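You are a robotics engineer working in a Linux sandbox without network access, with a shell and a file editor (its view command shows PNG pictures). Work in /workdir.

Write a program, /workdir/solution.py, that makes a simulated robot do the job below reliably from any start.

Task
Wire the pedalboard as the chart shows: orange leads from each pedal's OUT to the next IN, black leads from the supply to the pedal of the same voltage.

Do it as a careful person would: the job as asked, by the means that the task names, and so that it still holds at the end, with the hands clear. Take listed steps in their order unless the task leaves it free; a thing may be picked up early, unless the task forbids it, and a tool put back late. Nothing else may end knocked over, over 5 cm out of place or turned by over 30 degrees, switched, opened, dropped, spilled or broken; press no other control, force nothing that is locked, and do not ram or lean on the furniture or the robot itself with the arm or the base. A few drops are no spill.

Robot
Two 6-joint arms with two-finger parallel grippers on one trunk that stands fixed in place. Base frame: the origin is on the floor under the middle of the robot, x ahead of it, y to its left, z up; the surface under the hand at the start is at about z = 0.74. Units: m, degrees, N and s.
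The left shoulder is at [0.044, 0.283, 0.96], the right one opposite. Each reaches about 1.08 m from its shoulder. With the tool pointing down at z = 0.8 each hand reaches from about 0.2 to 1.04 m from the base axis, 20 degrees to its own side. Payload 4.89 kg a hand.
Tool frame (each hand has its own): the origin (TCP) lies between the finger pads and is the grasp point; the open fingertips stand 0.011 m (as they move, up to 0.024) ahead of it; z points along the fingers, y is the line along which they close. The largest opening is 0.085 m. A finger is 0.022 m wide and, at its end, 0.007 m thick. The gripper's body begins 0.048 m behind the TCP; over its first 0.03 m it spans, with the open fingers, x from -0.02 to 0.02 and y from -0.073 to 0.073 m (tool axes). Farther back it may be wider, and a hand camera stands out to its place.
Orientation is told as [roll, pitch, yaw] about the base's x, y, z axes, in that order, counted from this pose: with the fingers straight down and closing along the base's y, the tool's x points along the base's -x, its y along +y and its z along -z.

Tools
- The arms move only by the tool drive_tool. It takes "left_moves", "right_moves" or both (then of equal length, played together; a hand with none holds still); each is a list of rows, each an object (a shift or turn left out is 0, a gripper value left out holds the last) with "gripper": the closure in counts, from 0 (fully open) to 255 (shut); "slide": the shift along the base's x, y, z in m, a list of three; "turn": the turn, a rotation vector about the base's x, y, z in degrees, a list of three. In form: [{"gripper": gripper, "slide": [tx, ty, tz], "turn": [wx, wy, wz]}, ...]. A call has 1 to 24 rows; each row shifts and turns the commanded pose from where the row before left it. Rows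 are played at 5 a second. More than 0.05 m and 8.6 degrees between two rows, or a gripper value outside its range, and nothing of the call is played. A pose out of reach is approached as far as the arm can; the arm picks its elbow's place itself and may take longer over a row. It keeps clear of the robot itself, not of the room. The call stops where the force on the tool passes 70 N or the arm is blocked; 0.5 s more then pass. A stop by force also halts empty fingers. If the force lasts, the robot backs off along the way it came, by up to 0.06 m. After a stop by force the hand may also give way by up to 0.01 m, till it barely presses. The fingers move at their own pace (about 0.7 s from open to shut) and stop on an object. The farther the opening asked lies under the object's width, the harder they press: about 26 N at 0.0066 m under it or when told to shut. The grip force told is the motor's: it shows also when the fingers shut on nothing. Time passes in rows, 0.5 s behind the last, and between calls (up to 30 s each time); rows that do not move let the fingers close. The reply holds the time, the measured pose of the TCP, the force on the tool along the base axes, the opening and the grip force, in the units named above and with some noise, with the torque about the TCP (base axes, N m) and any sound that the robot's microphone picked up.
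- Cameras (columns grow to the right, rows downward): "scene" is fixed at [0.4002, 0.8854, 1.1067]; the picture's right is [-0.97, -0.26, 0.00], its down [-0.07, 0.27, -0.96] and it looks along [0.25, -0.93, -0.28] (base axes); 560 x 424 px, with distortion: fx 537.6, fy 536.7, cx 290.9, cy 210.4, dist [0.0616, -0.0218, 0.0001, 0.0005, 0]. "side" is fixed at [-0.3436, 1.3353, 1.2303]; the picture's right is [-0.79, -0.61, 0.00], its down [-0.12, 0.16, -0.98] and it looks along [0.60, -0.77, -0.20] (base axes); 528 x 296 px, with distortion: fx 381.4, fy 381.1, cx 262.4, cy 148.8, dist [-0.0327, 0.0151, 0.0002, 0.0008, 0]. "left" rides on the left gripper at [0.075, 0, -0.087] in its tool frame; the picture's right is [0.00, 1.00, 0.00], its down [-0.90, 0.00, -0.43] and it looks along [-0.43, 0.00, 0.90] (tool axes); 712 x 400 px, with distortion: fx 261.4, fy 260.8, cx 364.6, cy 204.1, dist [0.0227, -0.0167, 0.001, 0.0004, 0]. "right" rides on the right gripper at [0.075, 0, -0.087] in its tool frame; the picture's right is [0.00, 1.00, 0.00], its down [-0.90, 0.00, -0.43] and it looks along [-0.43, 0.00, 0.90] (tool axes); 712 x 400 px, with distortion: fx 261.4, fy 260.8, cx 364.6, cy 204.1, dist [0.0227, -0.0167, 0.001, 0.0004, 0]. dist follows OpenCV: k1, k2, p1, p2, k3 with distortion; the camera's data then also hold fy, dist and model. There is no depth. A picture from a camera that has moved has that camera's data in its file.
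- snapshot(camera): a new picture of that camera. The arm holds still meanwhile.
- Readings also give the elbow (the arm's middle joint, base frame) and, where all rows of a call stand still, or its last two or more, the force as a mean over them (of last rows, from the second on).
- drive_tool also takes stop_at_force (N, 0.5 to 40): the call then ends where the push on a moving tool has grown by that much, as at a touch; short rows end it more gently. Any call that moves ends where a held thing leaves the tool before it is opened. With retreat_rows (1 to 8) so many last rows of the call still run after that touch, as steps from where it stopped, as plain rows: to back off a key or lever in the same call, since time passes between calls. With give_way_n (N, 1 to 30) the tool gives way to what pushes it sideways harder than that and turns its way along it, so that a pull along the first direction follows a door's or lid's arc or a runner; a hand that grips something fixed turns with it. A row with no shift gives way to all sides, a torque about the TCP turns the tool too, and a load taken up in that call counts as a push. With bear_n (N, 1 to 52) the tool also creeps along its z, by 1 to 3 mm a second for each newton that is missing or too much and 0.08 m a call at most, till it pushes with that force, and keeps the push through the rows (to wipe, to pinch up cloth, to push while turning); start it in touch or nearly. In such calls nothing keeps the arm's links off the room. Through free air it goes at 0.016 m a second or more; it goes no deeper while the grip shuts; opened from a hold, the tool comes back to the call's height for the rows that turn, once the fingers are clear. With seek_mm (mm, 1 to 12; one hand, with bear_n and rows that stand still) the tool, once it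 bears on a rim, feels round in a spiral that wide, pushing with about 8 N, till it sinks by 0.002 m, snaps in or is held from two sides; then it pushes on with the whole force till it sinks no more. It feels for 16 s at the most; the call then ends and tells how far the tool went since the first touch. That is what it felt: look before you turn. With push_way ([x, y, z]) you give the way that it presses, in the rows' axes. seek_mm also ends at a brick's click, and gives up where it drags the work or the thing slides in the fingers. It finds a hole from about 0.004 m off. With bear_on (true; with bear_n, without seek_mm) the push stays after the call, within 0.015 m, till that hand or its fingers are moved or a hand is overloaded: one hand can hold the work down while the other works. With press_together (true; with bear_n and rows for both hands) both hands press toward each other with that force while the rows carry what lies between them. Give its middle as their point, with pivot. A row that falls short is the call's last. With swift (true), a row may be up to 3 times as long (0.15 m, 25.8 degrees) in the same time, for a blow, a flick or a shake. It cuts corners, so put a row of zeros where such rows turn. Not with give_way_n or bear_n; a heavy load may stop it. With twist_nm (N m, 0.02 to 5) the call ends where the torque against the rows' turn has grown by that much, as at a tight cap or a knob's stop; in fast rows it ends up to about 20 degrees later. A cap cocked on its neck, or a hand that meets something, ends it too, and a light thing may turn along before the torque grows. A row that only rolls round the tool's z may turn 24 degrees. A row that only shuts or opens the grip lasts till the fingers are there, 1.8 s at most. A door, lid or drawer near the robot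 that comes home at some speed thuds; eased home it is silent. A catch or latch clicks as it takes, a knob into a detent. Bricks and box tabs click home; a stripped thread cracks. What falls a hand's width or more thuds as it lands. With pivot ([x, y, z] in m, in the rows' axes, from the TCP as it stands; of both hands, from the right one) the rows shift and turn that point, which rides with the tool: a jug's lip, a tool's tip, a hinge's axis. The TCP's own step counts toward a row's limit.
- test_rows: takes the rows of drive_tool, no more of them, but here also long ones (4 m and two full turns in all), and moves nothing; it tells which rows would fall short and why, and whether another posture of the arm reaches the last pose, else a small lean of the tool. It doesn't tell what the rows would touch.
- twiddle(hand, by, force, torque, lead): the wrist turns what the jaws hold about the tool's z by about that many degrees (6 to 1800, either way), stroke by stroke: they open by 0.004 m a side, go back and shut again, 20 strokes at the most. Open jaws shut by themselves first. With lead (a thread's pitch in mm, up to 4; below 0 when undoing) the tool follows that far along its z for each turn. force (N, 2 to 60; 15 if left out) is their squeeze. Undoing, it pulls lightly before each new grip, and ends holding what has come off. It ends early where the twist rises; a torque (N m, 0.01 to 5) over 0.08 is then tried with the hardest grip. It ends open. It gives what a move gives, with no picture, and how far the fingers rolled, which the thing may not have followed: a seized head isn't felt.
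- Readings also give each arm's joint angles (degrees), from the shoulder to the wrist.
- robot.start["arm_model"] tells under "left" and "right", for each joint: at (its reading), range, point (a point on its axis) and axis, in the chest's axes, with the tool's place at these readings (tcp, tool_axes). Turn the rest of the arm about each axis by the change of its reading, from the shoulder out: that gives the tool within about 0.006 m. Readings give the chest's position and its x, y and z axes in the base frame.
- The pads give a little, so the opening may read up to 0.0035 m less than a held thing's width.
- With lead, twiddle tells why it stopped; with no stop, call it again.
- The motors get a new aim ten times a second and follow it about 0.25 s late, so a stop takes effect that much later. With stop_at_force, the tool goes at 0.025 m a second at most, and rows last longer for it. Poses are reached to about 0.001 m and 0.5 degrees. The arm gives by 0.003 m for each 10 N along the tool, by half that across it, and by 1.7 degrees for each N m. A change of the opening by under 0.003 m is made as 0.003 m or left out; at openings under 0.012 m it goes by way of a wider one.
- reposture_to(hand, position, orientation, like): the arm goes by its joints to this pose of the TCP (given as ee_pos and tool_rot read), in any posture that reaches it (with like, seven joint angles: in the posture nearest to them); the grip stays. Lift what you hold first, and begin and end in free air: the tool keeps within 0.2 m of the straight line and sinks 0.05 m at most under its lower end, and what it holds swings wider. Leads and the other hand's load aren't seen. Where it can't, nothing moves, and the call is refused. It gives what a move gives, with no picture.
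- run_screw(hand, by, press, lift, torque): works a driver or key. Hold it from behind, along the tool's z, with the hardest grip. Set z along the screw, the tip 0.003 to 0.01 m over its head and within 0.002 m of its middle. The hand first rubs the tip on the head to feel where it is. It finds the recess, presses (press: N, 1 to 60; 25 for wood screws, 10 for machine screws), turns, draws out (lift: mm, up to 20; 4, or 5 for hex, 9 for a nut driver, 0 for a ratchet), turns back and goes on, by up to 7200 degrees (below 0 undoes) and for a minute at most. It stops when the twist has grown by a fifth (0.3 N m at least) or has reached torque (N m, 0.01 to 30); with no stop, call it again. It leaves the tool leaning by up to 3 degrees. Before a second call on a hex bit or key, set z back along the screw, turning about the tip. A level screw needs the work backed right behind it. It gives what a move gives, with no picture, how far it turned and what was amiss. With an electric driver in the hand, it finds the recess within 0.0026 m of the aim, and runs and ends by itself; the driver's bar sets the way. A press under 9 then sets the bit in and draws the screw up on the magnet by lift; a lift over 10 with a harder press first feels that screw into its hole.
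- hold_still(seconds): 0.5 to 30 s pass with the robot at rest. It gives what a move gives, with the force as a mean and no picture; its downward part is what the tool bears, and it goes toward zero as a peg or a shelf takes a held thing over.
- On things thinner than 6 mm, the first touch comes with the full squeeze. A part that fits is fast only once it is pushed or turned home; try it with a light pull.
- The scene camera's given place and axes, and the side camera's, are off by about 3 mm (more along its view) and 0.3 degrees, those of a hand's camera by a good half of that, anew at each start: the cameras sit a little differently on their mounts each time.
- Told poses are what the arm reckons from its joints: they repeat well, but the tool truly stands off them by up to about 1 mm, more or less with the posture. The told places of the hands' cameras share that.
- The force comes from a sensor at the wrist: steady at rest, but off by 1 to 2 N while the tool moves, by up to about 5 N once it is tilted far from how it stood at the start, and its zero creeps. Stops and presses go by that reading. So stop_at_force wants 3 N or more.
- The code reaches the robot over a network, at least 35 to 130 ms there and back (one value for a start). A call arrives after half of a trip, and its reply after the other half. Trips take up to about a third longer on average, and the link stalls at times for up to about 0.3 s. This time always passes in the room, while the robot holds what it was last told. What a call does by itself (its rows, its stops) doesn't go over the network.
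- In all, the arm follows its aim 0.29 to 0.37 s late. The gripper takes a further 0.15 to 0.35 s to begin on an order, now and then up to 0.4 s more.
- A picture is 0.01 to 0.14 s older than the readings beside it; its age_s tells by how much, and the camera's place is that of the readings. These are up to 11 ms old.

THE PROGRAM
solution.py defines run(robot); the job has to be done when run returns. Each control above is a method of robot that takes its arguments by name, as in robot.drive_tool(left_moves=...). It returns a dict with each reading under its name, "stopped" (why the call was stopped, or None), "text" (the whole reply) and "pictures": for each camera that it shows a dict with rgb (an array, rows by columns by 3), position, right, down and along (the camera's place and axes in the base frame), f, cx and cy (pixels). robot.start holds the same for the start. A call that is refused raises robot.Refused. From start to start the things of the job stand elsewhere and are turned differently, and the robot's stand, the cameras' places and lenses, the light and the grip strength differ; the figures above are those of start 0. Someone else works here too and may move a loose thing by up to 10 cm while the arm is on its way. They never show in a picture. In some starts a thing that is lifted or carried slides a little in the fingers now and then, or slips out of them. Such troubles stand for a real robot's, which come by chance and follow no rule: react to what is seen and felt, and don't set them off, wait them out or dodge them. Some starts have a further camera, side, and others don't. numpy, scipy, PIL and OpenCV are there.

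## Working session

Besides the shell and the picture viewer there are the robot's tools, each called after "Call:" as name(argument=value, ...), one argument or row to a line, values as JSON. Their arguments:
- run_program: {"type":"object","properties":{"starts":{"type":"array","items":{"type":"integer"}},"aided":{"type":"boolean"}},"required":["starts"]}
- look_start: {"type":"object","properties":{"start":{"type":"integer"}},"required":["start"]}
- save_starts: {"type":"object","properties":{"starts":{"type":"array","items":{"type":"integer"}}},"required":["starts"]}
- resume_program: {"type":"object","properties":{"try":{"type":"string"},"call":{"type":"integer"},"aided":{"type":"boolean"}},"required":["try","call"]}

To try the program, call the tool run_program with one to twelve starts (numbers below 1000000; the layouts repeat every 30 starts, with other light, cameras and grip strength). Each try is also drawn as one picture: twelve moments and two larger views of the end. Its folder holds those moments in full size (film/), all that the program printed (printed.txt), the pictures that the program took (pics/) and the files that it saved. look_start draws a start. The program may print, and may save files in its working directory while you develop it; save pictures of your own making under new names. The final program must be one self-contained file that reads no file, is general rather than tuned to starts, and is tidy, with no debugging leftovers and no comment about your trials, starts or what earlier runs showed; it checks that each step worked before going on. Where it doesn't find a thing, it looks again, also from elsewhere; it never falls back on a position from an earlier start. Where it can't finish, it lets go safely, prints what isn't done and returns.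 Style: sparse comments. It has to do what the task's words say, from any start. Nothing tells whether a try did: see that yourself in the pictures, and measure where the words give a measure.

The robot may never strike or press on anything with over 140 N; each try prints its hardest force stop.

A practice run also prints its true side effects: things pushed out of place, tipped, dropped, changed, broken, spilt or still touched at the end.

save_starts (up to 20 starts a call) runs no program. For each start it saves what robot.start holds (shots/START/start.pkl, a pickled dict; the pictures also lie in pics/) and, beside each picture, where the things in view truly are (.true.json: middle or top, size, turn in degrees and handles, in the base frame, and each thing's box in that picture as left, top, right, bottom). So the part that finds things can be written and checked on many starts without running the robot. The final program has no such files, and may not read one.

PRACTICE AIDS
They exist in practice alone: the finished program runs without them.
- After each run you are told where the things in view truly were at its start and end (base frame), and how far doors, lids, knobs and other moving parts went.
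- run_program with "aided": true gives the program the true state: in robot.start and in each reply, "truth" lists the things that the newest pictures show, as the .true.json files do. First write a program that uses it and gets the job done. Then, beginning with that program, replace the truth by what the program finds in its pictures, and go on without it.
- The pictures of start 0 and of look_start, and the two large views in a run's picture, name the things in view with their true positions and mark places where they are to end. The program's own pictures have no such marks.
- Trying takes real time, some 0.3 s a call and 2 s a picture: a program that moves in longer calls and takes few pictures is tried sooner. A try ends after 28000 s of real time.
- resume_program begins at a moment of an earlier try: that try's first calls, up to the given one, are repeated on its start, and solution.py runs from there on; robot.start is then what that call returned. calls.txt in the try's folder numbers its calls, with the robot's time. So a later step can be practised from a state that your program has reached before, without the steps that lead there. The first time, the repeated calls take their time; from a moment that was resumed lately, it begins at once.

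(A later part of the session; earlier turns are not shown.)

```bash
cd /workdir; sed -n 1,520p arm.py
```

```text
FINGERTIP = 0.0243
GRIP_BACK = 0.017
CARRY = 0.076
HOVER = 0.13
OPEN, READY, SHUT = 0, 190, 255
STILL = [{}]

# The chart's wires as (kind, right jack, left jack); slots count leftward from the middle of a pedal's face.
CHART = {
    'FUZZ OUT to CHORUS IN': (PATCH, jack_offset('CHORUS', 1), jack_offset('FUZZ', -1)),
    'CHORUS OUT to ECHO IN': (PATCH, jack_offset('ECHO', 1), jack_offset('CHORUS', -1)),
    'ECHO OUT to AMP IN': (PATCH, jack_offset('AMP', 0), jack_offset('ECHO', -1)),
    'SUPPLY to ECHO': (POWER, jack_offset('ECHO', 0), jack_offset('SUPPLY', 0)),
    'SUPPLY to CHORUS': (POWER, jack_offset('SUPPLY', -1), jack_offset('CHORUS', 0)),
    'SUPPLY to FUZZ': (POWER, jack_offset('SUPPLY', 1), jack_offset('FUZZ', 0))}


class Setback(Exception):
    """A step did not work; the hands let go and the table is looked at afresh."""


class NotFound(Setback):
    """The next look is taken from somewhere else."""


@dataclass
class Grip:
    """A place to take a lead: by a plug's body or, where back is not 0, by the cable that far behind the plug."""
    lead: Lead
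    kind: Kind
    place: np.ndarray
    yaw: float
    back: float
    cost: float
    flip: float = 0.0
    level: float = 0.0
    slack: np.ndarray = None


class Arm:
    def __init__(self, robot, side):
        self.robot, self.side = robot, side
        self.sign = 1 if side == 'left' else -1
        self.reply = robot.start
        self.mount = np.zeros(3)
        self.board_bias = np.zeros(3)
        self.held = None

    def read(self, name):
        return np.array(self.reply[f'{self.side}_{name}'], float)

    @property
    def place(self):
        return self.read('ee_pos')

    @property
    def width(self):
        return float(self.read('grip_width'))

    @property
    def attitude(self):
        return Rotation.from_euler('xyz', self.read('tool_rot'), degrees=True)

    @property
    def yaw(self):
        return self.wrist_yaw(self.place, np.radians(self.read('tool_rot')[2]), 181)

    @property
    def holding(self):
        return self.held is not None and (self.held.back or self.width > self.held.kind.radius)

    def reaches(self, place):
        return np.hypot(place[0] - 0.06, place[1] - 0.42 * self.sign) < 0.88 and np.hypot(*place[:2]) > 0.27

    def wrist_yaw(self, place, yaw, limit=158):
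        """The yaw as the wrist has to wind to it there, or None where the wrist cannot."""
        straight = np.arctan2(place[1] - 0.283 * self.sign, place[0] - 0.044)
        turn = wrap(yaw - straight)
        return straight + turn if abs(turn) < np.radians(limit) else None

    def rows(self, place, yaw=None, pitch=0.0, step=0.048):
        now = np.append(self.attitude.as_euler('xyz')[:2], self.yaw)
        goal = np.array([0, pitch, self.yaw if yaw is None else yaw])
        shift = place - self.place
        count = int(np.ceil(max(np.linalg.norm(shift) / step, np.abs(goal - now).sum() / np.radians(8), 1)))
        poses = Rotation.from_euler('xyz', np.linspace(now, goal, count + 1))
        turns = (poses[1:] * poses[:-1].inv()).as_rotvec(degrees=True)
        return [{'slide': (shift / count).tolist(), 'turn': turn.tolist()} for turn in turns]

    def drive(self, rows, **options):
        for i in range(0, len(rows), 24):
            self.reply = self.robot.drive_tool(**{self.side + '_moves': rows[i:i + 24]}, **options)
            if self.reply['stopped']:
                return False
        return True

    def go(self, place, height, yaw=None, pitch=0.0, step=0.048, **options):
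        return self.drive(self.rows(np.append(place[:2], TABLE + height), yaw, pitch, step) + STILL, **options)

    def shift(self, way, step=0.003, **options):
        count = max(1, int(np.ceil(np.linalg.norm(way) / step)))
        return self.drive([{'slide': (way / count).tolist()}] * count, **options)

    def grip(self, closure, **options):
        return self.drive([{'gripper': closure}] + STILL, **options)

    def look(self):
        pic = dict(self.robot.snapshot(camera=self.side)['pictures'][self.side])
        for key in ('position', 'right', 'down', 'along'):
            pic[key] = np.array(pic[key], float)
        pic['position'] = pic['position'] + self.mount @ [pic['right'], pic['down'], pic['along']]
        return pic

    def carry(self, place, height=CARRY, yaw=None, force=7):
        arrived = self.go(place, height, yaw, step=0.02, stop_at_force=force)
        if not self.holding:
            raise Setback('the plug slipped out of the fingers')
        if not arrived:
            raise Setback('the cable caught')

    def facing(self, place, yaw):
        """The wrist's yaw that brings the held plug nearest to this heading there."""
        turned = (self.wrist_yaw(place, yaw + self.held.flip + np.radians(d)) for d in (0, 25, -25, 50, -50))
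        return next(yaw for yaw in turned if yaw is not None)

    def release(self):
        self.grip(READY)
        self.held = None
        self.go(self.place, HOVER + 0.03)

    def withdraw(self):
        """Leaves a seated plug straight upward till no loop of cable can still hang on the fingers."""
        self.grip(READY)
        self.held = None
        place, yaw = self.place, self.yaw
        for turn in (0.7, -0.7, 0):
            if self.go(place, 0.25, stop_at_force=12):
                return
            print(' HOOKED', self.place.round(3), end='')  #dbg
            self.go(place, max(self.place[2] - TABLE - 0.03, 0.11), yaw + turn, step=0.01, stop_at_force=12)

    def put_down(self):
        if self.holding:
            self.go(self.place, self.held.level + 0.0005, step=0.005, stop_at_force=4)
        self.release()


class Job:
    def __init__(self, robot):
        self.robot = robot
        self.arms = [Arm(robot, 'left'), Arm(robot, 'right')]
        self.pose = self.pattern = self.view = None
        self.filled = set()
        self.leads = {PATCH: [], POWER: []}
        self.tried = []
        self.moves = Counter()

    def at(self, offset, front, height=0.0):
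        return at_board(self.pose, offset, front, height)

    def on_board(self, place):
        """(offset along the board, distance in front of its faces) of a place."""
        way = place[..., :2] - self.pose[:2]
        return way @ heading(self.pose[2] + np.pi / 2)[:2], -way @ heading(self.pose[2])[:2]

    def move_both(self, places, grip, pitch=0.0):
        moves = [arm.rows(place, 0.0, pitch) for arm, place in zip(self.arms, places)]
        count = max(map(len, moves)) + 1
        for rows in moves:
            rows += STILL * (count - len(rows))
            rows[0]['gripper'] = grip
        for i in range(0, count, 24):
            reply = self.robot.drive_tool(left_moves=moves[0][i:i + 24], right_moves=moves[1][i:i + 24])
        for arm in self.arms:
            arm.reply = reply

    def calibrate(self, near):
        """Finds how each hand camera sits from its fingers, seen twice alike over bare wood."""
        seen = {arm: [] for arm in self.arms}
        for i in range(8):
            self.move_both([np.array([near + 0.015 * (i % 2), arm.sign * (0.2 + 0.025 * i), TABLE + 0.16])
                            for arm in self.arms], OPEN)
            for arm in list(seen):
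                marks = np.array(finger_marks(arm.look()))
                alike = [old for old in seen[arm] if np.abs(old - marks).max() < 0.002]
                seen[arm].append(marks)
                if alike:
                    arm.mount = mount_error((alike[0] + marks) / 2)
                    del seen[arm]
            if not seen:
                return

    def measure_board(self, attempt):
        self.move_both([np.array([0.55 + 0.1 * (0, 1, -1)[attempt % 3], arm.sign * 0.22, TABLE + 0.35])
                        for arm in self.arms], OPEN)
        score, rough = find_board([arm.look() for arm in self.arms])
        if score < 1.8:
            raise NotFound('the pedalboard was not found')
        self.calibrate(max(rough[0] - 0.38, 0.3))
        pics = {arm: [] for arm in self.arms}
        for offsets in ((0.30, -0.03), (0.17, -0.17), (0.03, -0.30)):
            self.move_both([at_board(rough, offset, 0.08 + 0.01 * (attempt % 3), 0.115) for offset in offsets],
                           OPEN, np.radians(-35))
            for arm, offset in zip(self.arms, offsets):
                if abs(offset) < 0.2:
                    pics[arm].append(arm.look())
        poses, agreeing = zip(*(fit_board(pics[arm], rough) for arm in self.arms))
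        print(*[p.round(4) for p in poses], agreeing, [a.mount.round(4).tolist() for a in self.arms])  #dbg
        if min(agreeing) < 9:
            raise NotFound('the jacks were not found')
        self.pose = np.mean(poses, 0)
        for arm, pose in zip(self.arms, poses):
            arm.board_bias = pose - self.pose

    def look_down(self, front, aside=0.0):
        self.move_both([self.at(0.27 + aside, front, 0.29), self.at(-0.2 + aside, front, 0.29)], READY)
        return [arm.look() for arm in self.arms]

    def follow_board(self):
        """Looks down on the board and takes note of how it has been moved; gives the pictures."""
        for _ in range(3):
            pics = self.look_down(-0.015)
            if self.pattern is None:
                self.pattern = board_print(pics, self.pose)
            pose, likeness = track_board(self.pattern, pics, self.pose)
            if likeness < 0.92:
                pose, likeness = track_board(self.pattern, pics, search_board(self.pattern, pics, self.pose))
            if likeness < 0.5:
                self.pose = self.pattern = None
                raise NotFound('the pedalboard was lost from sight')
            moved = np.abs((pose - self.pose) * [1, 1, 0.25]).max()
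            if moved > 0.001: print('board', ((pose - self.pose) * [1e3, 1e3, 250]).round(1), round(likeness, 2))  #dbg
            self.pose = pose
            if moved < 0.008:
                break
        return pics

    def hidden(self):
        return [box_corners(self.pose, (-0.258, 0.27), (0.009, -0.3), (0, 0.016)),
                box_corners(self.pose, (-0.25, 0.262), (0.002, -0.3), (0, 0.08))]

    def survey(self, aside=0.0):
        pics = self.follow_board()
        self.check_seated(pics)
        if aside:
            pics = self.look_down(0.04, aside)
        self.read_table(pics + self.look_down(0.27, aside))

    def check_seated(self, pics):
        view = TableView(pics, self.pose[:2] - [0.2, 0.3], self.pose[:2] + [0.08, 0.3], height=JACK_HEIGHT + 0.002)
        aside, front = np.meshgrid(np.linspace(-0.003, 0.003, 5), np.linspace(0.013, 0.026, 7))
        for kind, *jacks in CHART.values():
            for jack in self.filled.intersection(jacks):
                if view.at(view.maps[kind.colour], self.at(jack + aside, front)).mean() < 0.3:
                    print('UNSEATED', jack)  #dbg
                    self.filled.remove(jack)

    def read_table(self, pics):
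        x, y = self.pose[:2]
        view = self.view = TableView(pics, (x - 0.43, y - 0.58), (x + 0.18, y + 0.62), self.hidden())
        wood_around = cv2.blur(view.wood, (140, 140))
        for kind in (PATCH, POWER):
            wires = [wire[1:] for wire in CHART.values() if wire[0] is kind]
            seated = {jack: Plug(kind, view.apparent(self.at(jack, kind.shoulder, JACK_HEIGHT)), self.pose[2], jack=jack)
                      for wire in wires for jack in wire if jack in self.filled}
            plugs = [plug for plug in find_plugs(view, kind) if view.at(wood_around, plug.place[None])[0] > 0.15
                     and all(np.linalg.norm(plug.place - other.place) > 0.016 for other in seated.values())]
            open_wires = [wire for wire in wires if not self.filled.issuperset(wire)]
            anchors = [seated[jack] for wire in open_wires for jack in wire if jack in seated]
            plugs = anchors + plugs[:2 * len(open_wires) + 2 - len(anchors)]
            self.leads[kind] = pair_up(view, plugs, len(open_wires), self.leads[kind])

    def loose(self, kind):
        """The leads that are not plugged in at all, from right to left."""
        leads = [lead for lead in self.leads[kind] if all(end.jack is None for end in lead.ends)]
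        return sorted(leads, key=lambda lead: np.mean([self.on_board(end.place)[0] for end in lead.ends]))

    def cramped(self, place, yaw):
        """Whether the board or a seated plug leaves the hand no room there."""
        offset, front = self.on_board(place)
        corner = np.array([max(abs(offset - 0.006) - 0.256, 0), max(front, 0)])
        across = abs(np.sin(yaw - self.pose[2] + np.arctan2(*corner) * np.sign(offset)))
        return (np.linalg.norm(corner) < 0.03 + 0.026 * across
                or front < 0.075 and any(abs(offset - jack) < 0.04 for jack in self.filled))

    def retries(self, place):
        return sum(np.linalg.norm(place - old) < 0.012 for old in self.tried)

    def body_grip(self, lead, plug):
        """Costs 0 on a plug that lies free, 0.3 beside or on a cable, and more than a cable grip where it is blocked."""
        fingers = plug.point(*np.reshape(np.meshgrid(np.linspace(-0.011, 0.011, 9), [-0.018, -0.013, 0.013, 0.018]), (2, -1)))
        others = [end.point(np.linspace(-end.kind.tail, end.kind.shoulder + end.kind.pin, 25))
                  for leads in self.leads.values() for other in leads for end in other.ends
                  if end is not plug and end.jack is None]
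        blocked = bool(others) and cKDTree(np.vstack(others)).query(fingers)[0].min() < 0.004
        tight, retries = crowded(self.view, plug), self.retries(plug.place)
        cost = 0.3 * tight + 0.7 * retries + 3 * (blocked or tight and retries > 0)
        return Grip(lead, plug.kind, plug.place, plug.yaw, 0.0, np.inf if self.cramped(plug.place, plug.yaw) else cost)

    def cable_grips(self, lead, plug):
        """Grips on the cable that leads to a plug; with None for the plug, to the end that was not seen."""
        kind = lead.ends[0].kind
        path = lead.cable_from(plug) if plug else lead.cable[::-1]
        unseen = 0 if plug else kind.cable - 0.005 * len(path)
        room = self.view.room([(lead.cable, 0.006)])
        grips = []
        for i in range(4, min(len(path) - 3, int((0.19 - unseen) / 0.005)), 2):
            way = path[i - 3] - path[i + 3]
            yaw, back = np.arctan2(way[1], way[0]), unseen + kind.tail + 0.005 * i
            if not self.cramped(path[i], yaw):
                squeeze = max(0.022 - self.view.at(room, path[i][None])[0], 0)
                grips.append(Grip(lead, kind, path[i], yaw, back, 1 + 3 * back + 60 * squeeze + self.retries(path[i])))
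        return grips

    def best_grip(self, lead, plugs, bias=lambda grip: 0):
        grips = [self.body_grip(lead, plug) for plug in plugs if plug]
        grips += [grip for plug in plugs for grip in self.cable_grips(lead, plug)]
        grips = [grip for grip in grips if grip.cost < np.inf and any(arm.reaches(grip.place) for arm in self.arms)]
        if not grips:
            raise NotFound('there is no place to take the lead by')
        return min(grips, key=lambda grip: grip.cost + bias(grip))

    def pick(self, grip, goal):
        """Takes a lead with the arm that suits the grip and the goal best, and gives that arm."""
        arm, idle = sorted(self.arms, reverse=True, key=lambda arm: (
            arm.reaches(grip.place), arm.reaches(goal), arm.wrist_yaw(grip.place, grip.yaw) is not None,
            arm.sign * (grip.place[1] + goal[1])))
        kind = grip.kind
        self.tried.append(grip.place)
        grip.flip = 0.0 if arm.wrist_yaw(grip.place, grip.yaw) is not None else np.pi
        yaw = arm.wrist_yaw(grip.place, grip.yaw + grip.flip)
        idle.go(np.array([0.36, 0.5 * idle.sign]), 0.32)
        arm.go(grip.place + 0.02 * heading(yaw)[:2], HOVER, yaw)
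        grip.slack = arm.read('ft_force')
        view = TableView([arm.look()], grip.place - 0.1, grip.place + 0.1, self.hidden())
        if grip.back:
            found, gap = find_cable(view, kind, grip.place, grip.yaw), 0.0004
        else:
            plug = next((plug for plug in find_plugs(view, kind) if np.linalg.norm(plug.place - grip.place) < 0.015
                         and abs(wrap(plug.yaw - grip.yaw)) < 0.5), None)
            found = plug and (plug.point(kind.shoulder - GRIP_BACK), plug.yaw)
            gap = 0.0035 if plug and crowded(view, plug) else 0.0012
        if not found:
            raise Setback('the lead is no longer there')
        spot, level = found[0], FINGERTIP + gap
        arm.go(spot, level + 0.045, yaw + wrap(found[1] - grip.yaw))
        arm.go(spot, level + 0.015, step=0.01, stop_at_force=8)
        arm.go(spot, level, step=0.005, stop_at_force=5)
        if not arm.grip(SHUT, stop_at_force=10):
            print(f' {arm.side[0]}@ c{grip.cost:.1f}', arm.read('ft_force'), arm.width, end='')  #dbg
            raise Setback('the fingers could not close')
        grip.level = arm.place[2] - TABLE
        arm.held = grip
        o, f = self.on_board(spot)  #dbg
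        print(f' {arm.side[0]}@{o*100:.0f},{f*100:.0f},{np.degrees(grip.yaw):.0f} c{grip.cost:.1f}', f'cable{grip.back:.2f}' * bool(grip.back), 'flip' * bool(grip.flip), f'z{(grip.level - level) * 1e3:.0f}' * bool(abs(grip.level - level) > 0.0015), f'w{arm.width * 1e3:.1f}' * (abs(arm.width - 2 * kind.radius) > 0.001), end='')  #dbg
        if not arm.holding:
            raise Setback('the fingers missed the plug')
        return arm

    def lift(self, arm):
        """Raises what is held and brings it out to where it can swing clear of the board."""
        arm.carry(arm.place)
        offset, front = self.on_board(arm.place)
        if front < 0.08:
            arm.carry(self.at(offset, 0.085))

    def pinch(self, lead, place):
        """Where a lead's cable, followed from this place, may run under an end of the board; None if it keeps clear."""
        offset, front = self.on_board(lead.cable)
        under = np.flatnonzero((abs(abs(offset - 0.006) - 0.225) < 0.047) & (front < 0.017))
        start = np.linalg.norm(lead.cable - place, axis=1).argmin()
        return lead.cable[under[abs(under - start).argmin()]] if len(under) else None

    def pull_free(self, arm, pinch):
        """Draws a cable from under the board; a steep pull eases the board off it where a flat one would drag it."""
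        grip = arm.held
        print(' pinch', (np.array(self.on_board(pinch)) * 100).round(), end='')  #dbg
        slope = 0.4 * heading(self.pose[2] + np.sign(self.on_board(pinch)[0]) * np.radians(98))[:2]
        low = max(0.85 * np.linalg.norm(grip.place - pinch), 0.1)
        for height in (low, max(0.345 - grip.back, low)):
            arm.carry(pinch + height * slope, height, force=22)
        print(f' F{np.linalg.norm(arm.read("ft_force") - grip.slack):.0f}', end='')  #dbg
        if np.linalg.norm(arm.read('ft_force') - grip.slack) > 7:
            arm.go(pinch + low * slope, low, step=0.01)
            raise Setback('the cable is stuck under the board')
        arm.carry(pinch + (height + 0.04) * slope, height + 0.04, force=15)

    def spread(self, lead, offset):
        """Lifts a whole orange lead free and lays it out open, the plug that it is lifted by facing the board here."""
        grip = self.best_grip(lead, lead.ends, lambda grip: -5 * self.on_board(grip.place)[1])
        back = min(grip.back, 0.06)
        arm = self.pick(grip, self.at(offset, 0.105))
        height, pinch = 0.3 - grip.back, self.pinch(lead, grip.place)
        if pinch is None:
            arm.carry(arm.place, height, force=15)
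        else:
            self.pull_free(arm, pinch)
        aside, front = self.on_board(arm.place)
        if front < 0.15:
            arm.carry(self.at(min(aside, 0.38), 0.18), height)
        place = self.at(offset, 0.105 + back)
        arm.carry(self.at(offset - 0.03, 0.235 + back), height, arm.facing(place, self.pose[2]))
        arm.go(self.at(offset, 0.185 + back), CARRY + 0.02, step=0.02)
        arm.carry(place)
        arm.put_down()

    def lay(self, arm, turn, cost):
        """Lays what is held, turned so from the board's heading, on the free spot of least cost(offset, front)."""
        grip, yaw = arm.held, self.pose[2] + turn
        kind = grip.kind
        offset, front = np.reshape(np.meshgrid(np.arange(-0.4, 0.42, 0.01), np.arange(0.09, 0.345, 0.01)), (2, -1))
        places = self.at(offset, front)[:, :2]
        own = min(grip.lead.ends, key=lambda end: np.linalg.norm(end.place - grip.place) + (end.jack is not None))
        room = self.view.room(own.outline() + [(grip.lead.cable_from(own)[:30], 0.006)] if own.jack is None else [])
        total = cost(offset, front)
        for along, need in ((-kind.tail, 0.014), (0, 0.03), (kind.shoulder + kind.pin / 2, 0.014)):
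            total += 12 * np.maximum(need - self.view.at(room, places + along * heading(yaw)[:2]), 0)
        place = places[total.argmin()] - min(grip.back, 0.08) * heading(yaw)[:2]
        print(' ->', (np.array(self.on_board(place)) * 100).round(), end='')  #dbg
        if not arm.go(place, CARRY, arm.facing(place, yaw), step=0.02, stop_at_force=5): print(' taut', end='')  #dbg
        arm.go(place, CARRY, arm.facing(place, yaw), step=0.02, stop_at_force=5)  #real
        arm.put_down()

    def sideways(self, arm, side):
        """A turn that lays a held black plug along the board without twisting its thin cable."""
        turn = arm.yaw - self.pose[2]
        turn -= np.sign(turn) * arm.held.flip
        return np.clip(turn, -1.75, 1.75) if abs(turn) > 0.7 else 1.2 * side

    def park(self, grip):
        """Moves a black plug to a free spot beyond where the orange leads hang."""
        print('\npark', end='')  #dbg
        aside, ahead = self.on_board(grip.place + min(grip.back, 0.08) * heading(grip.yaw)[:2])
        arm = self.pick(grip, self.at(aside, 0.3))
        self.lift(arm)
        self.lay(arm, self.sideways(arm, 1), lambda offset, front: (
            0.8 * abs(offset - aside) + abs(front - 0.32) + 3 * np.maximum(0.27 - front, 0)
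            + 4 * np.maximum(0.06 - np.hypot(offset - aside, front - ahead), 0)))

    @staticmethod
    def waiting_cost(kind, first, second, offset, front):
        """How badly a lead's free plug lies while its other plug goes into the first jack; 0 where it lies well."""
        aside = (offset - first) * np.sign(second - first)
        distance = np.hypot(aside, front)
        if kind is PATCH:
            return np.maximum(0.045 - aside, 0) + np.maximum(0.085 - front, 0) + np.maximum(distance - 0.29, 0)
        return np.maximum(0.24 - front * np.minimum(1, 0.29 / distance), 0)

    def stage(self, arm, first, second):
        """Lays what is held where its plug can wait for the second jack."""
        kind, side = arm.held.kind, np.sign(second - first)
        turn, aside, ahead = (0.6 * side, 0.1, 0.13) if kind is PATCH else (self.sideways(arm, side), 0.07, 0.27)
        self.lay(arm, turn, lambda offset, front: (4 * self.waiting_cost(kind, first, second, offset, front)
                                                   + 0.5 * np.hypot(offset - first - side * aside, front - ahead)))

    def sight(self, arm, pose, jack):
        """Looks along the held plug; gives where the jack shows, and the hand's offset and pitch that level the plug."""
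        kind, pic = arm.held.kind, arm.look()
        drop = arm.held.level - kind.radius
        forward, _, down = (arm.attitude.as_matrix() * [1, 1, -1]).T
        slide, depth, tilt = read_grip(pic, arm.place, forward, down, kind, drop)
        print(f' grip {slide * 1e3:.1f},{(drop - depth) * 1e3:.1f},{np.degrees(tilt):.1f}', end='')  #dbg
        if not (-15 < np.degrees(tilt) < 9 and 0.011 < slide + kind.shoulder < 0.026):
            raise Setback('the plug sits askew in the fingers')
        ahead = kind.shoulder + kind.pin + slide * np.cos(tilt) - depth * np.sin(tilt)
        above = slide * np.sin(tilt) + depth * np.cos(tilt)
        spots = np.transpose(dark_spots(pic, pose, jack, 0.014)) - [jack, JACK_HEIGHT]
        spots = spots[np.linalg.norm(spots, axis=1) < 0.006]
        print(' hole', (spots * 1e3).round(1).tolist(), end='')  #dbg
        aside, rise = spots[0] if len(spots) else (0, 0)
        return aside, ahead, above + 0.5 * rise, tilt

    def push_in(self, arm, mouth, inward):
        """Pushes the held plug in by small steps, yielding sideways, till it snaps home or is felt to be blocked."""
        kind = arm.held.kind
        rest = arm.read('ft_force')
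        arm.shift((kind.pin + 0.014) * inward, stop_at_force=8)
        log = []  #dbg
        for _ in range(18):
            depth, force = (arm.place - mouth) @ inward, arm.read('ft_force') - rest
            push = -force @ inward
            log.append(f'{depth * 1e3:.0f}:{push:.0f}')  #dbg
            if 'snap' in arm.reply['text']:
                print(' in', *(log[:5] if depth > 0.02 and int(log[0].split(':')[0]) < 6 else log[:1]), log[-1], 'max', max(int(l.split(':')[1]) for l in log), end='')  #dbg
                arm.shift(0.001 * inward)
                arm.shift(-0.0002 * np.clip((rest - arm.read('ft_force')) @ inward, 0, 20) * inward)
                print(' F', (arm.read('ft_force') - rest).round(1), 'at', ((arm.place - mouth)[1:] * 1e3 - [inward[1] * depth * 1e3, 0]).round(1), end='')  #dbg
                return True
            most = 17 if kind is POWER else np.interp(depth, (0.004, 0.014, 0.017), (8, 12, 22))
            if push > most or depth > kind.pin + 0.008:
                break
            across = np.clip((force + push * inward) * [0.0001, 0.0001, 0.0002], -0.001, 0.001)
            step = 0.001 if kind is PATCH and depth < 0.004 else 0.005 if push < 5 and depth > 0.01 else 0.003
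            arm.shift(step * inward + across * step / max(step, 0.003))
        print(' BLOCKED', *log, 'F', force.round(), 'at', ((arm.place - mouth)[1:] * 1e3 - [inward[1] * depth * 1e3, 0]).round(1), end='')  #dbg
        arm.look()  #dbg
        arm.shift(-((arm.place - mouth) @ inward + 0.012) * inward, step=0.005, stop_at_force=25)
        if depth > kind.pin + 0.004:
            raise Setback('the board gave way')
        return False

    def insert(self, arm, jack):
        pose = self.pose + arm.board_bias
        inward = heading(pose[2])
        for probe in (0.001, 0.003, -0.001):
            self.lift(arm)
            arm.carry(self.at(jack, 0.1), yaw=pose[2])
            aside, ahead, above, pitch = self.sight(arm, pose, jack)
            arm.carry(at_board(pose, jack + aside, ahead + 0.012))
            height = JACK_HEIGHT + probe + above
            for _ in range(2):
                if not arm.go(at_board(pose, jack + aside, ahead + 0.009), height, pose[2], pitch, 0.005, stop_at_force=6):
                    raise Setback('something is in the way of the jack')
            if self.push_in(arm, at_board(pose, jack + aside, ahead, height), inward):
                self.filled.add(jack)
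                return arm.withdraw()
        raise Setback('the plug would not go in')
```

```bash
cd /workdir; sed -n 520,660p arm.py; cat dbg.py; cat tmp/mock.py; cat tmp/twin.py; cat tmp/fin.py; cat tmp/odd.sh; ls runs | tail -30
```

```text
    def plug_in(self, grip, jack, other):
        """Takes a plug to its jack or, if it cannot be held fit for that, lays it out better."""
        goal = self.at(jack, 0.03)
        arm = self.pick(grip, goal)
        try:
            if not grip.back and not grip.flip and arm.reaches(goal) and arm.width < 2 * grip.kind.radius + 0.002:
                return self.insert(arm, jack)
        except Setback as setback:
            print(' SETBACK', setback, end='')  #dbg
            if not arm.holding:
                raise
        self.lift(arm)
        self.stage(arm, other, jack)

    def make_way(self, lead, right, left):
        """Moves another lead out from where this orange one will hang; tells whether there was one."""
        near = [(other, [end]) for other in self.loose(POWER) for end in other.ends if self.on_board(end.place)[1] < 0.245]
        if near and self.moves['park'] < 10:
            self.moves['park'] += 1
            grips = itertools.starmap(self.best_grip, near)
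            self.park(min(grips, key=lambda grip: grip.cost // 1 - self.on_board(grip.place)[1]))
            return True
        for other in self.loose(PATCH):
            offset, front = self.on_board(np.array([end.place for end in other.ends]))
            if other is not lead and np.any((offset > right - 0.028) & (offset < left + 0.028) & (front < 0.22)):
                if self.moves['shift'] < 2:
                    self.moves['shift'] += 1
                    print('\nshift', end='')  #dbg
                    self.spread(other, right - 0.14)
                    return True
        return False

    def start_wire(self, kind, right, left):
        """Makes the next move toward having a loose lead's first plug in."""
        leads = self.loose(kind)
        if not leads:
            raise NotFound(f'no loose {kind.name} lead was found')
        lead = leads[-1 if kind is PATCH else self.moves['park'] // 3 % len(leads)]
        if kind is PATCH and self.make_way(lead, right, left):
            return
        grips = {end: self.body_grip(lead, end) for end in lead.ends}
        awkward = len(grips) < 2 or max(grip.cost for grip in grips.values()) > 2.5
        if kind is POWER and awkward:
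            if self.moves['park'] % 3 < 2:
                self.moves['park'] += 1
                return self.park(self.best_grip(lead, lead.ends if len(grips) == 2 else [None]))
            self.moves['park'] += 1
            print('\nblind first', end='')  #dbg
            return self.plug_in(self.best_grip(lead, lead.ends), right, left)
        pinched = self.pinch(lead, lead.ends[0].place) is not None
        if kind is PATCH and (awkward or self.moves['spread'] < 1 + max(lead.crossed(), 3 * pinched)):
            self.moves['spread'] += 1
            print('\nspread', 'crossed' * lead.crossed(), end='')  #dbg
            offset = max(self.on_board(end.place)[0] for end in lead.ends)
            return self.spread(lead, np.clip(offset - 0.02, left, left + 0.17 * (left > 0.15)))

        def cost(choice):
            waiting, first, second = choice
            (offset, front), (other, _) = (self.on_board(end.place) for end in (waiting, lead.other(waiting)))
            crossing = max((other - offset) * np.sign(second - first), 0)
            return (self.waiting_cost(kind, first, second, offset, front) + 0.5 * crossing * (kind is PATCH),
                    0.01 * grips[waiting].cost + 0.02 * grips[lead.other(waiting)].cost
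                    + (0.004 * (first > second) - 0.1 * front) * (kind is POWER))

        choice = min(((end, *order) for end in lead.ends for order in ((right, left), (left, right))),
                     key=lambda choice: sum(cost(choice)))
        waiting, first, second = choice
        if cost(choice)[0] < 0.015 or self.moves['stage'] > 2:
            print(f'\nfirst {first:.3f}', (np.array(self.on_board(waiting.place)) * 100).round(), end='')  #dbg
            return self.plug_in(grips[lead.other(waiting)], first, second)
        self.moves['stage'] += 1
        print('\nstage', end='')  #dbg
        arm = self.pick(grips[waiting], self.at(second, 0.2))
        self.lift(arm)
        self.stage(arm, first, second)

    def finish_wire(self, kind, first, second):
        lead = next(lead for lead in self.leads[kind] if any(end.jack == first for end in lead.ends))
        plug = next((end for end in lead.ends if end.jack is None), None)
        print(f'\nsecond {second:.3f}', end='')  #dbg
        if plug is None and not self.moves['search']:
            self.moves['search'] += 1
            raise NotFound('the free plug was not seen')
        self.plug_in(self.best_grip(lead, [plug]), second, first)

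    def let_go(self):
        for arm in self.arms:
            if arm.holding:
                offset, front = self.on_board(arm.place)
                height = max(arm.place[2] - TABLE, CARRY)
                if front < 0.1:
                    arm.go(arm.place, height, step=0.02, stop_at_force=7)
                    arm.go(self.at(offset, 0.11), height, step=0.02, stop_at_force=7)
                arm.put_down()
            elif arm.held or arm.place[2] < TABLE + HOVER:
                arm.release()

    def missing(self):
        return [name for name, wire in CHART.items() if not self.filled.issuperset(wire[1:])]

    def wire_up(self):
        most = stalled = lost = 0
        while stalled < 24:
            try:
                if self.pose is None:
                    self.measure_board(lost)
                self.survey((0, 0.07, -0.07)[lost % 3])
                if not self.missing():
                    return
                kind, right, left = CHART[self.missing()[0]]
                if self.filled.isdisjoint((right, left)):
                    self.start_wire(kind, right, left)
                else:
                    self.finish_wire(kind, *((right, left) if right in self.filled else (left, right)))
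                lost = 0
            except (Setback, self.robot.Refused) as setback:
                print(' SETBACK', setback, end='')  #dbg
                lost += isinstance(setback, NotFound)
                self.let_go()
            stalled += 1
            if len(self.filled) > most:
                most, stalled = len(self.filled), 0
                self.tried.clear()
                self.moves.clear()


def run(robot):
    job = Job(robot)
    job.wire_up()
    print()  #dbg
    for name in job.missing():
        print('Not done:', name)


import builtins
_LOG = []
def print(*a, end='\n'):
    text = ' '.join(str(x) for x in a if not (isinstance(x, str) and x == '')) + end
    with open('log.txt', 'a') as f:
        f.write(text)
    if text.startswith('Not done'):
        builtins.print(text, end='')
import sys,pickle,random
sys.path.insert(0,'/workdir/tmp')
from rl import *
from scipy.spatial.transform import Rotation as R
import solution as S
run=sys.argv[1]; P=pics(run)
start=pickle.load(open(f'/workdir/shots/{int(run.split("start")[1])%30}/start.pkl','rb'))
keys=[k for k in P if not k.startswith('000') and ('left' in k or 'right' in k)]
class Robot:
    class Refused(Exception): pass
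    def __init__(s):
        s.start=start; s.p={a:np.array(start[a+'_ee_pos']) for a in('left','right')}; s.r={a:R.identity() for a in s.p}; s.w={a:0.085 for a in s.p}; s.t=0; s.n=0
    def reply(s):
        d={'stopped':None,'text':'heard: snap' if random.random()<0.3 else ''}
        for a in s.p:
            d.update({a+'_ee_pos':s.p[a].tolist(),a+'_tool_rot':s.r[a].as_euler('xyz',degrees=True).tolist(),a+'_ft_force':[0,0,0],a+'_grip_width':s.w[a]})
        return d
    def drive_tool(s,left_moves=None,right_moves=None,**k):
        s.n+=1
        for a,rows in (('left',left_moves),('right',right_moves)):
            assert rows is None or 1<=len(rows)<=24
            for r in rows or []:
                sl=np.array(r.get('slide',[0,0,0])); tu=np.array(r.get('turn',[0,0,0]))
                assert np.linalg.norm(sl)<=0.05 and np.linalg.norm(tu)<=8.6,(sl,tu)
                s.p[a]=s.p[a]+sl; s.r[a]=R.from_rotvec(tu,degrees=True)*s.r[a]
                if 'gripper' in r: s.w[a]=0.013 if r['gripper']==255 else 0.022
        return s.reply()
    def snapshot(s,camera):
        pos=s.p[camera]+s.r[camera].apply([-0.075,0,0.087])
        s.t+=float(sys.argv[2])
        k=min((k for k in keys if camera in k),key=lambda k:np.linalg.norm(P[k]['position']-pos)+0.0002*abs(keys.index(k)-s.t))
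        if np.linalg.norm(P[k]['position']-pos)>0.03 and pos[2]<1.0:
            k=min((k for k in keys if camera in k and P[k]['position'][2]>1.1),key=lambda k:np.linalg.norm(P[k]['position']-pos)+0.002*abs(keys.index(k)-s.t))
        return {'pictures':{camera:P[k]}}
random.seed(1)
r=Robot(); S.run(r); print(r.n)
import sys
sys.path.insert(0,'/workdir/tmp')
from fin import *
import re
CASES=[('034_start82',[17,18,21,26,30,34,36],(-0.12,0.24,0.14,0.46)),('034_start58',[14,16,17],(-0.42,-0.06,0.14,0.46)),('034_start91',[30,31,33],(0.06,0.42,0.14,0.46)),('034_start57',[6,7,8],(0.02,0.38,0.10,0.42))]
try: D=pickle.load(open('/workdir/tmp/twin.pkl','rb'))
except Exception:
    D=[]
    for run,idx,box in CASES:
        pose,sv,P=surveys(run)
        mounts=eval(open(f'/workdir/runs/{run}/log.txt').readline().split(') ')[1])
        for i in idx:
            s=[]
            for k,p in enumerate(sv[i]):
                q=dict(p); q['position']=p['position']+np.array(mounts[k%2])@np.array([p['right'],p['down'],p['along']]); s.append(q)
            D.append((run,i,pose,s,box))
    pickle.dump(D,open('/workdir/tmp/twin.pkl','wb'))
if __name__=='__main__':
  ims=[]
  for run,i,pose,s,(o0,o1,f0,f1) in D:
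    v=TableView(s,(pose[0]-f1,pose[1]+o0),(pose[0]-f0,pose[1]+o1))
    plugs=find_plugs(v,POWER)
    leads=pair_up(v,plugs[:4],1,[])
    sc=1.35
    im=cv2.resize((255*(np.clip(v.rgb,0,255)/255)**0.7).astype('u1')[...,::-1].copy(),None,fx=sc,fy=sc,interpolation=cv2.INTER_CUBIC)
    c=lambda p:tuple(int(x) for x in ((p-v.low)/v.RES*sc)[::-1])
    for l in leads:
        for p in l.cable: cv2.circle(im,c(p),1,(255,255,0),-1)
    for p in plugs:
        used=any(p in l.ends for l in leads)
        cv2.arrowedLine(im,c(p.point(-0.014)),c(p.point(0.022)),(0,255,0) if used else (0,0,255),1)
    im=im[::-1,::-1].copy()
    met=[v.at(v.maps[METAL],p.point(np.linspace(0.016,0.022,5))).mean() for p in plugs]
    cv2.putText(im,f'{run[-2:]}/{i} '+' '.join(f'{p.score:.2f}({m:.1f})' for p,m in zip(plugs,met)),(5,18),0,0.5,(0,255,255),1); ims.append(im)
  cv2.imwrite('/workdir/tmp/a.png',mont(ims,4))
import sys,glob
sys.path.insert(0,'/workdir/tmp')
from rl import *
from vis import *
def surveys(run):
    P=pics(run)
    pose=find_board([P['000_left'],P['000_right']])[1]
    ks=[k for k in P if not k.startswith('000') and ('left' in k or 'right' in k)]
    hi=lambda k: abs(P[k]['position'][2]-(0.74+0.29+0.087))<0.005
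    sv=[];i=0
    while i+3<len(ks):
        if all(hi(k) for k in ks[i:i+4]) and 'left' in ks[i] and 'right' in ks[i+1]: sv.append([P[k] for k in ks[i:i+4]]); i+=4
        else: i+=1
    return pose,sv,P
def draw(pose,s,lo=-0.45,hi=0.48,tag='',sc=1,back=0.04):
    hid=[box_corners(pose,(-0.2,0.2),(-0.1,-0.3),(0,0.001))]
    v=TableView(s,(pose[0]-0.42,pose[1]+lo),(pose[0]+back,pose[1]+hi),hid)
    im=(255*(np.clip(v.rgb,0,255)/255)**0.7).astype('u1')[::-1,::-1,::-1].copy()
    if sc!=1: im=cv2.resize(im,None,fx=sc,fy=sc,interpolation=cv2.INTER_AREA)
    cv2.putText(im,tag,(5,im.shape[0]-8),0,0.6,(0,255,255),2); return im
if __name__=='__main__':
    ims=[]
    for d in sorted(glob.glob(f'/workdir/runs/{sys.argv[1]}*')):
        run=d.split('/')[-1]; pose,sv,P=surveys(run)
        ims.append(draw(pose,sv[-1],tag=run,sc=float(sys.argv[3])))
    cv2.imwrite('/workdir/tmp/a.png',mont(ims,int(sys.argv[2])))
#!/bin/bash
for d in runs/$1_start*; do echo "== $d $(grep -c . $d/log.txt) $(head -1 $d/log.txt | cut -c1-26)"; grep -nE "SETBACK|BLOCKED|board|UNSEAT|pinch|taut|cable0|flip| z[-0-9]|blind|Not done|shift" $d/log.txt | sed -E 's/ F \[[^]]*\] at \[[^]]*\]$//; s/hole //g; s/\[\[/[/g; s/\]\]/]/g; s/grip/|/g; s/ +/ /g' | cut -c1-${2:-330}; done
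023_start65
023_start68
023_start70
023_start73
023_start75
023_start77
023_start79
023_start96
024_start70
025_start70
026_start70
027_start70
028_start96
029_start96
030_start96
031_start75
032_start62
033_start62
034_start126
034_start51
034_start54
034_start55
034_start57
034_start58
034_start82
034_start89
034_start91
034_start94
034_start97
034_start99
```

```bash
cd /workdir; cat runs/034_start82/log.txt | cut -c1-260; diff vis.py tmp/vis_v5.py; nproc
```

```text
[ 0.6974 -0.0796  0.0194] [ 0.6959 -0.0777  0.0194] (19, 16) [[-0.0006, 0.0001, 0.0009], [0.0003, 0.0007, 0.0006]]

park r@-18,19,112 c0.0 -> [-18.  32.]
park r@-17,16,72 c0.0 -> [-15.  29.]
park l@41,15,79 c0.0 -> [41. 32.]
park l@13,14,60 c0.0 -> [13. 32.]
park l@41,11,50 c0.0 -> [41. 28.]
park l@10,11,38 c0.0 -> [ 8. 34.]
spread l@27,8,121 c0.0
first 0.137 [28. 11.] l@25,20,27 c0.0 grip -0.6,0.0,0.3 hole [[0.8, -1.6]] in 19:-1 30:13 max 17 F [-7.8 -1.   0.9] at [-0.2 -0.4]
second 0.181 l@30,9,24 c0.0 grip -1.5,1.6,-6.9 hole [[0.4, -1.2]] in 19:-1 31:12 max 18 F [-7.3 -0.1  0. ] at [ 0.3 -0.6]
spread r@-1,10,78 c0.0
first -0.075 [ 8. 11.] r@-4,19,-63 c0.0 grip 1.1,0.4,0.6 hole [[-0.4, 0.4]] in 20:-1 29:10 max 16 F [-5.8 -1.  -1.7] at [-0.6 -0.5]
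second 0.075 r@6,11,49 c0.0 grip -0.7,1.2,4.6 hole [[-0.8, -0.0]] in 19:-1 31:14 max 18 F [-8.   1.   0.9] at [-0.5 -0.1]
spread r@-22,10,93 c0.0
first -0.137 [-26.  21.] r@-14,10,-7 c0.0 grip -0.2,0.4,0.6 hole [[-0.4, 0.4]] in 19:-3 31:9 max 15 F [-6.8 -1.2 -0.4] at [-0.8 -0.7]
second -0.206 r@-26,20,-88 c0.0 grip 1.3,0.4,0.0 hole [[-0.4, 0.8]] in 20:-2 30:10 max 14 F [-4.4  0.3 -2.4] at [-0.5 -0.8]
first -0.106 [-16.  33.] r@-15,29,97 c0.0 grip 2.9,0.2,0.3 hole [[-0.4, 0.8]] in 5:-1 11:8 max 11 F [-6.  -3.1 -0.8] at [-0.5 -0.8]
second 0.000 r@-15,33,160 c0.0 grip 3.1,0.2,0.0 hole [] in 5:-1 11:7 max 10 F [-6.1 -0.9 -2.3] at [-1.4 -0.9]
park r@-4,41,72 c1.4 cable0.14 w2.4 -> [-3. 35.]
first -0.031 [12. 30.] r@5,33,61 c0.0 w3.6 SETBACK the fingers missed the plug
first -0.031 [ 6. 32.] SETBACK the lead is no longer there
park r@2,34,54 c1.1 cable0.04 z2 w2.4 -> [-4. 34.]
first -0.031 [-0. 32.] SETBACK the lead is no longer there
blind first SETBACK the lead is no longer there
stage l@41,32,85 c0.0 -> [ 3. 26.]
first -0.031 [ 3. 26.] l@26,27,109 c0.0 grip 5.0,-0.2,-0.6 hole [] in 1:1 10:8 max 12 F [-6.1  2.3 -2.1] at [ 0.7 -0.9]
second 0.106 r@3,27,116 c0.3 grip 2.5,0.2,0.3 hole [[-0.4, 0.4]] in 4:-1 10:6 max 9 F [-2.7 -0.6 -0.2] at [-0.5 -0.8]
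first 0.031 [-0. 32.] SETBACK the lead is no longer there
park SETBACK the lead is no longer there
park SETBACK the lead is no longer there
blind first r@-3,34,45 c1.1 cable0.04 w3.6 -> [11. 30.]
first 0.031 [13. 26.] l@15,20,8 c0.3 z8 w0.0 SETBACK the fingers missed the plug
park SETBACK the lead is no longer there
park SETBACK the lead is no longer there
blind first r@11,30,56 c1.1 cable0.04 z2 w1.9 -> [19. 29.]
park r@17,25,165 c0.3 w2.9 SETBACK the fingers missed the plug
park l@21,32,-27 c1.4 cable0.14 w2.9 -> [10. 35.]
first 0.031 [14. 29.] l@16,21,8 c0.3 z8 w0.0 SETBACK the fingers missed the plug
blind first l@12,30,-143 c0.3 w2.9 SETBACK the fingers missed the plug
park l@13,29,24 c1.1 cable0.04 w3.2 -> [12. 34.]
first 0.031 [19. 32.] l@18,28,44 c0.0 grip 2.9,0.2,-0.9 hole [] in 4:-2 10:7 max 10 F [-5.4  0.8 -1.7] at [ 0.6 -1. ]
second 0.212 l@8,11,112 c0.3 grip 3.0,1.4,-5.4 hole [[-0.0, -0.8]] BLOCKED 3:2 3:8 4:15 4:23 F [-23.   1.   5.] at [0.5 3.3] grip 3.4,1.4,-5.4 hole [[0.4, -0.8]] BLOCKED 2:-0 4:6 4:14 4:19 F [-20.   1.   3.] at [0.1 1.5] grip 2.8,1.4,-5.7 hole [[0.4, -1.2]] BL
second 0.212 r@9,26,138 c0.0 grip 1.0,2.8,11.7 SETBACK the plug sits askew in the fingers -> [10. 27.]
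second 0.212 l@10,27,99 c0.0 grip 4.7,-0.2,-0.3 hole [[-0.0, -0.8]] in 3:-1 9:6 max 10 F [-5.3  0.8 -0.8] at [ 0.2 -0.8]
290,291c290,291
<     (BLACK, 1.0, -11, 12, 1.5, 5.5), (BLACK, -0.5, -12, 12, 8, 12), (BLACK, -0.4, 16, 24, 0, 4),
<     (BLACK, 0.25, -28, -15, 0, 1), (BLACK, -0.2, -28, -17, 6, 9), (METAL, 0.3, 16, 22, 0, 1.5)), (
---
>     (BLACK, 1.0, -12, 12, 0, 4), (BLACK, -0.5, -12, 12, 8, 12), (BLACK, -0.4, 16, 24, 0, 4),
>     (BLACK, 0.25, -28, -15, 0, 1), (BLACK, -0.2, -28, -17, 6, 9), (METAL, 0.25, 16, 22, 0, 1.5)), (
308,310d307
<     def distance(self, places):
<         return cKDTree(self.point(np.linspace(-self.kind.tail, self.kind.shoulder, 20))).query(places)[0]
< 
327,334d323
< def refine_plug(view, kind, pose):
<     nudges = np.reshape(np.meshgrid(*[(-1, 0, 1)] * 3), (3, -1)).T * [0.002, 0.002, 0.07]
<     for scale in (1, 1, 1, 0.5, 0.5, 0.25, 0.25):
<         scores = plug_scores(view, kind, pose + scale * nudges)
<         pose = pose + scale * nudges[scores.argmax()]
<     return Plug(kind, pose[:2], wrap(pose[2]), scores.max())
< 
< 
338,339c327,328
<     steps = np.linspace(-0.016, 0.016, 9)
<     around = np.reshape(np.meshgrid(steps, steps, np.arange(24) * np.pi / 12), (3, -1)).T
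---
>     slide, yaw = np.reshape(np.meshgrid(np.linspace(-0.012, 0.012, 7), np.arange(36) * np.pi / 18), (2, -1))
>     nudges = np.reshape(np.meshgrid(*[(-1, 0, 1)] * 3), (3, -1)).T * [0.002, 0.002, 0.07]
342,348c331,336
<         poses = around + np.append(view.low + peak * view.RES, 0)
<         poses = poses[view.at(thick, poses) > 0.45]
<         scores = plug_scores(view, kind, poses)
<         # Two plugs side by side show as one blob.
<         for _ in range(2):
<             found.append(refine_plug(view, kind, poses[scores.argmax()]))
<             scores[found[-1].distance(poses[:, :2]) < 0.009] = 0
---
>         poses = np.column_stack([view.low + peak * view.RES + slide[:, None] * heading(yaw)[:, :2], yaw])
>         for scale in (1, 1, 1, 0.5, 0.5, 0.25, 0.25, 0):
>             scores = plug_scores(view, kind, poses)
>             best = poses[scores.argmax()]
>             poses = best + scale * nudges
>         found.append(Plug(kind, best[:2], wrap(best[2]), scores.max()))
351c339,340
<         if plug.score > 0.8 and all(other.distance(plug.place) > 0.009 for other in plugs):
---
>         gaps = [np.linalg.norm(other.point(np.linspace(-0.02, 0.016, 10)) - plug.place, axis=1).min() for other in plugs]
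>         if plug.score > 0.8 and min(gaps, default=1) > 0.009:
2
```

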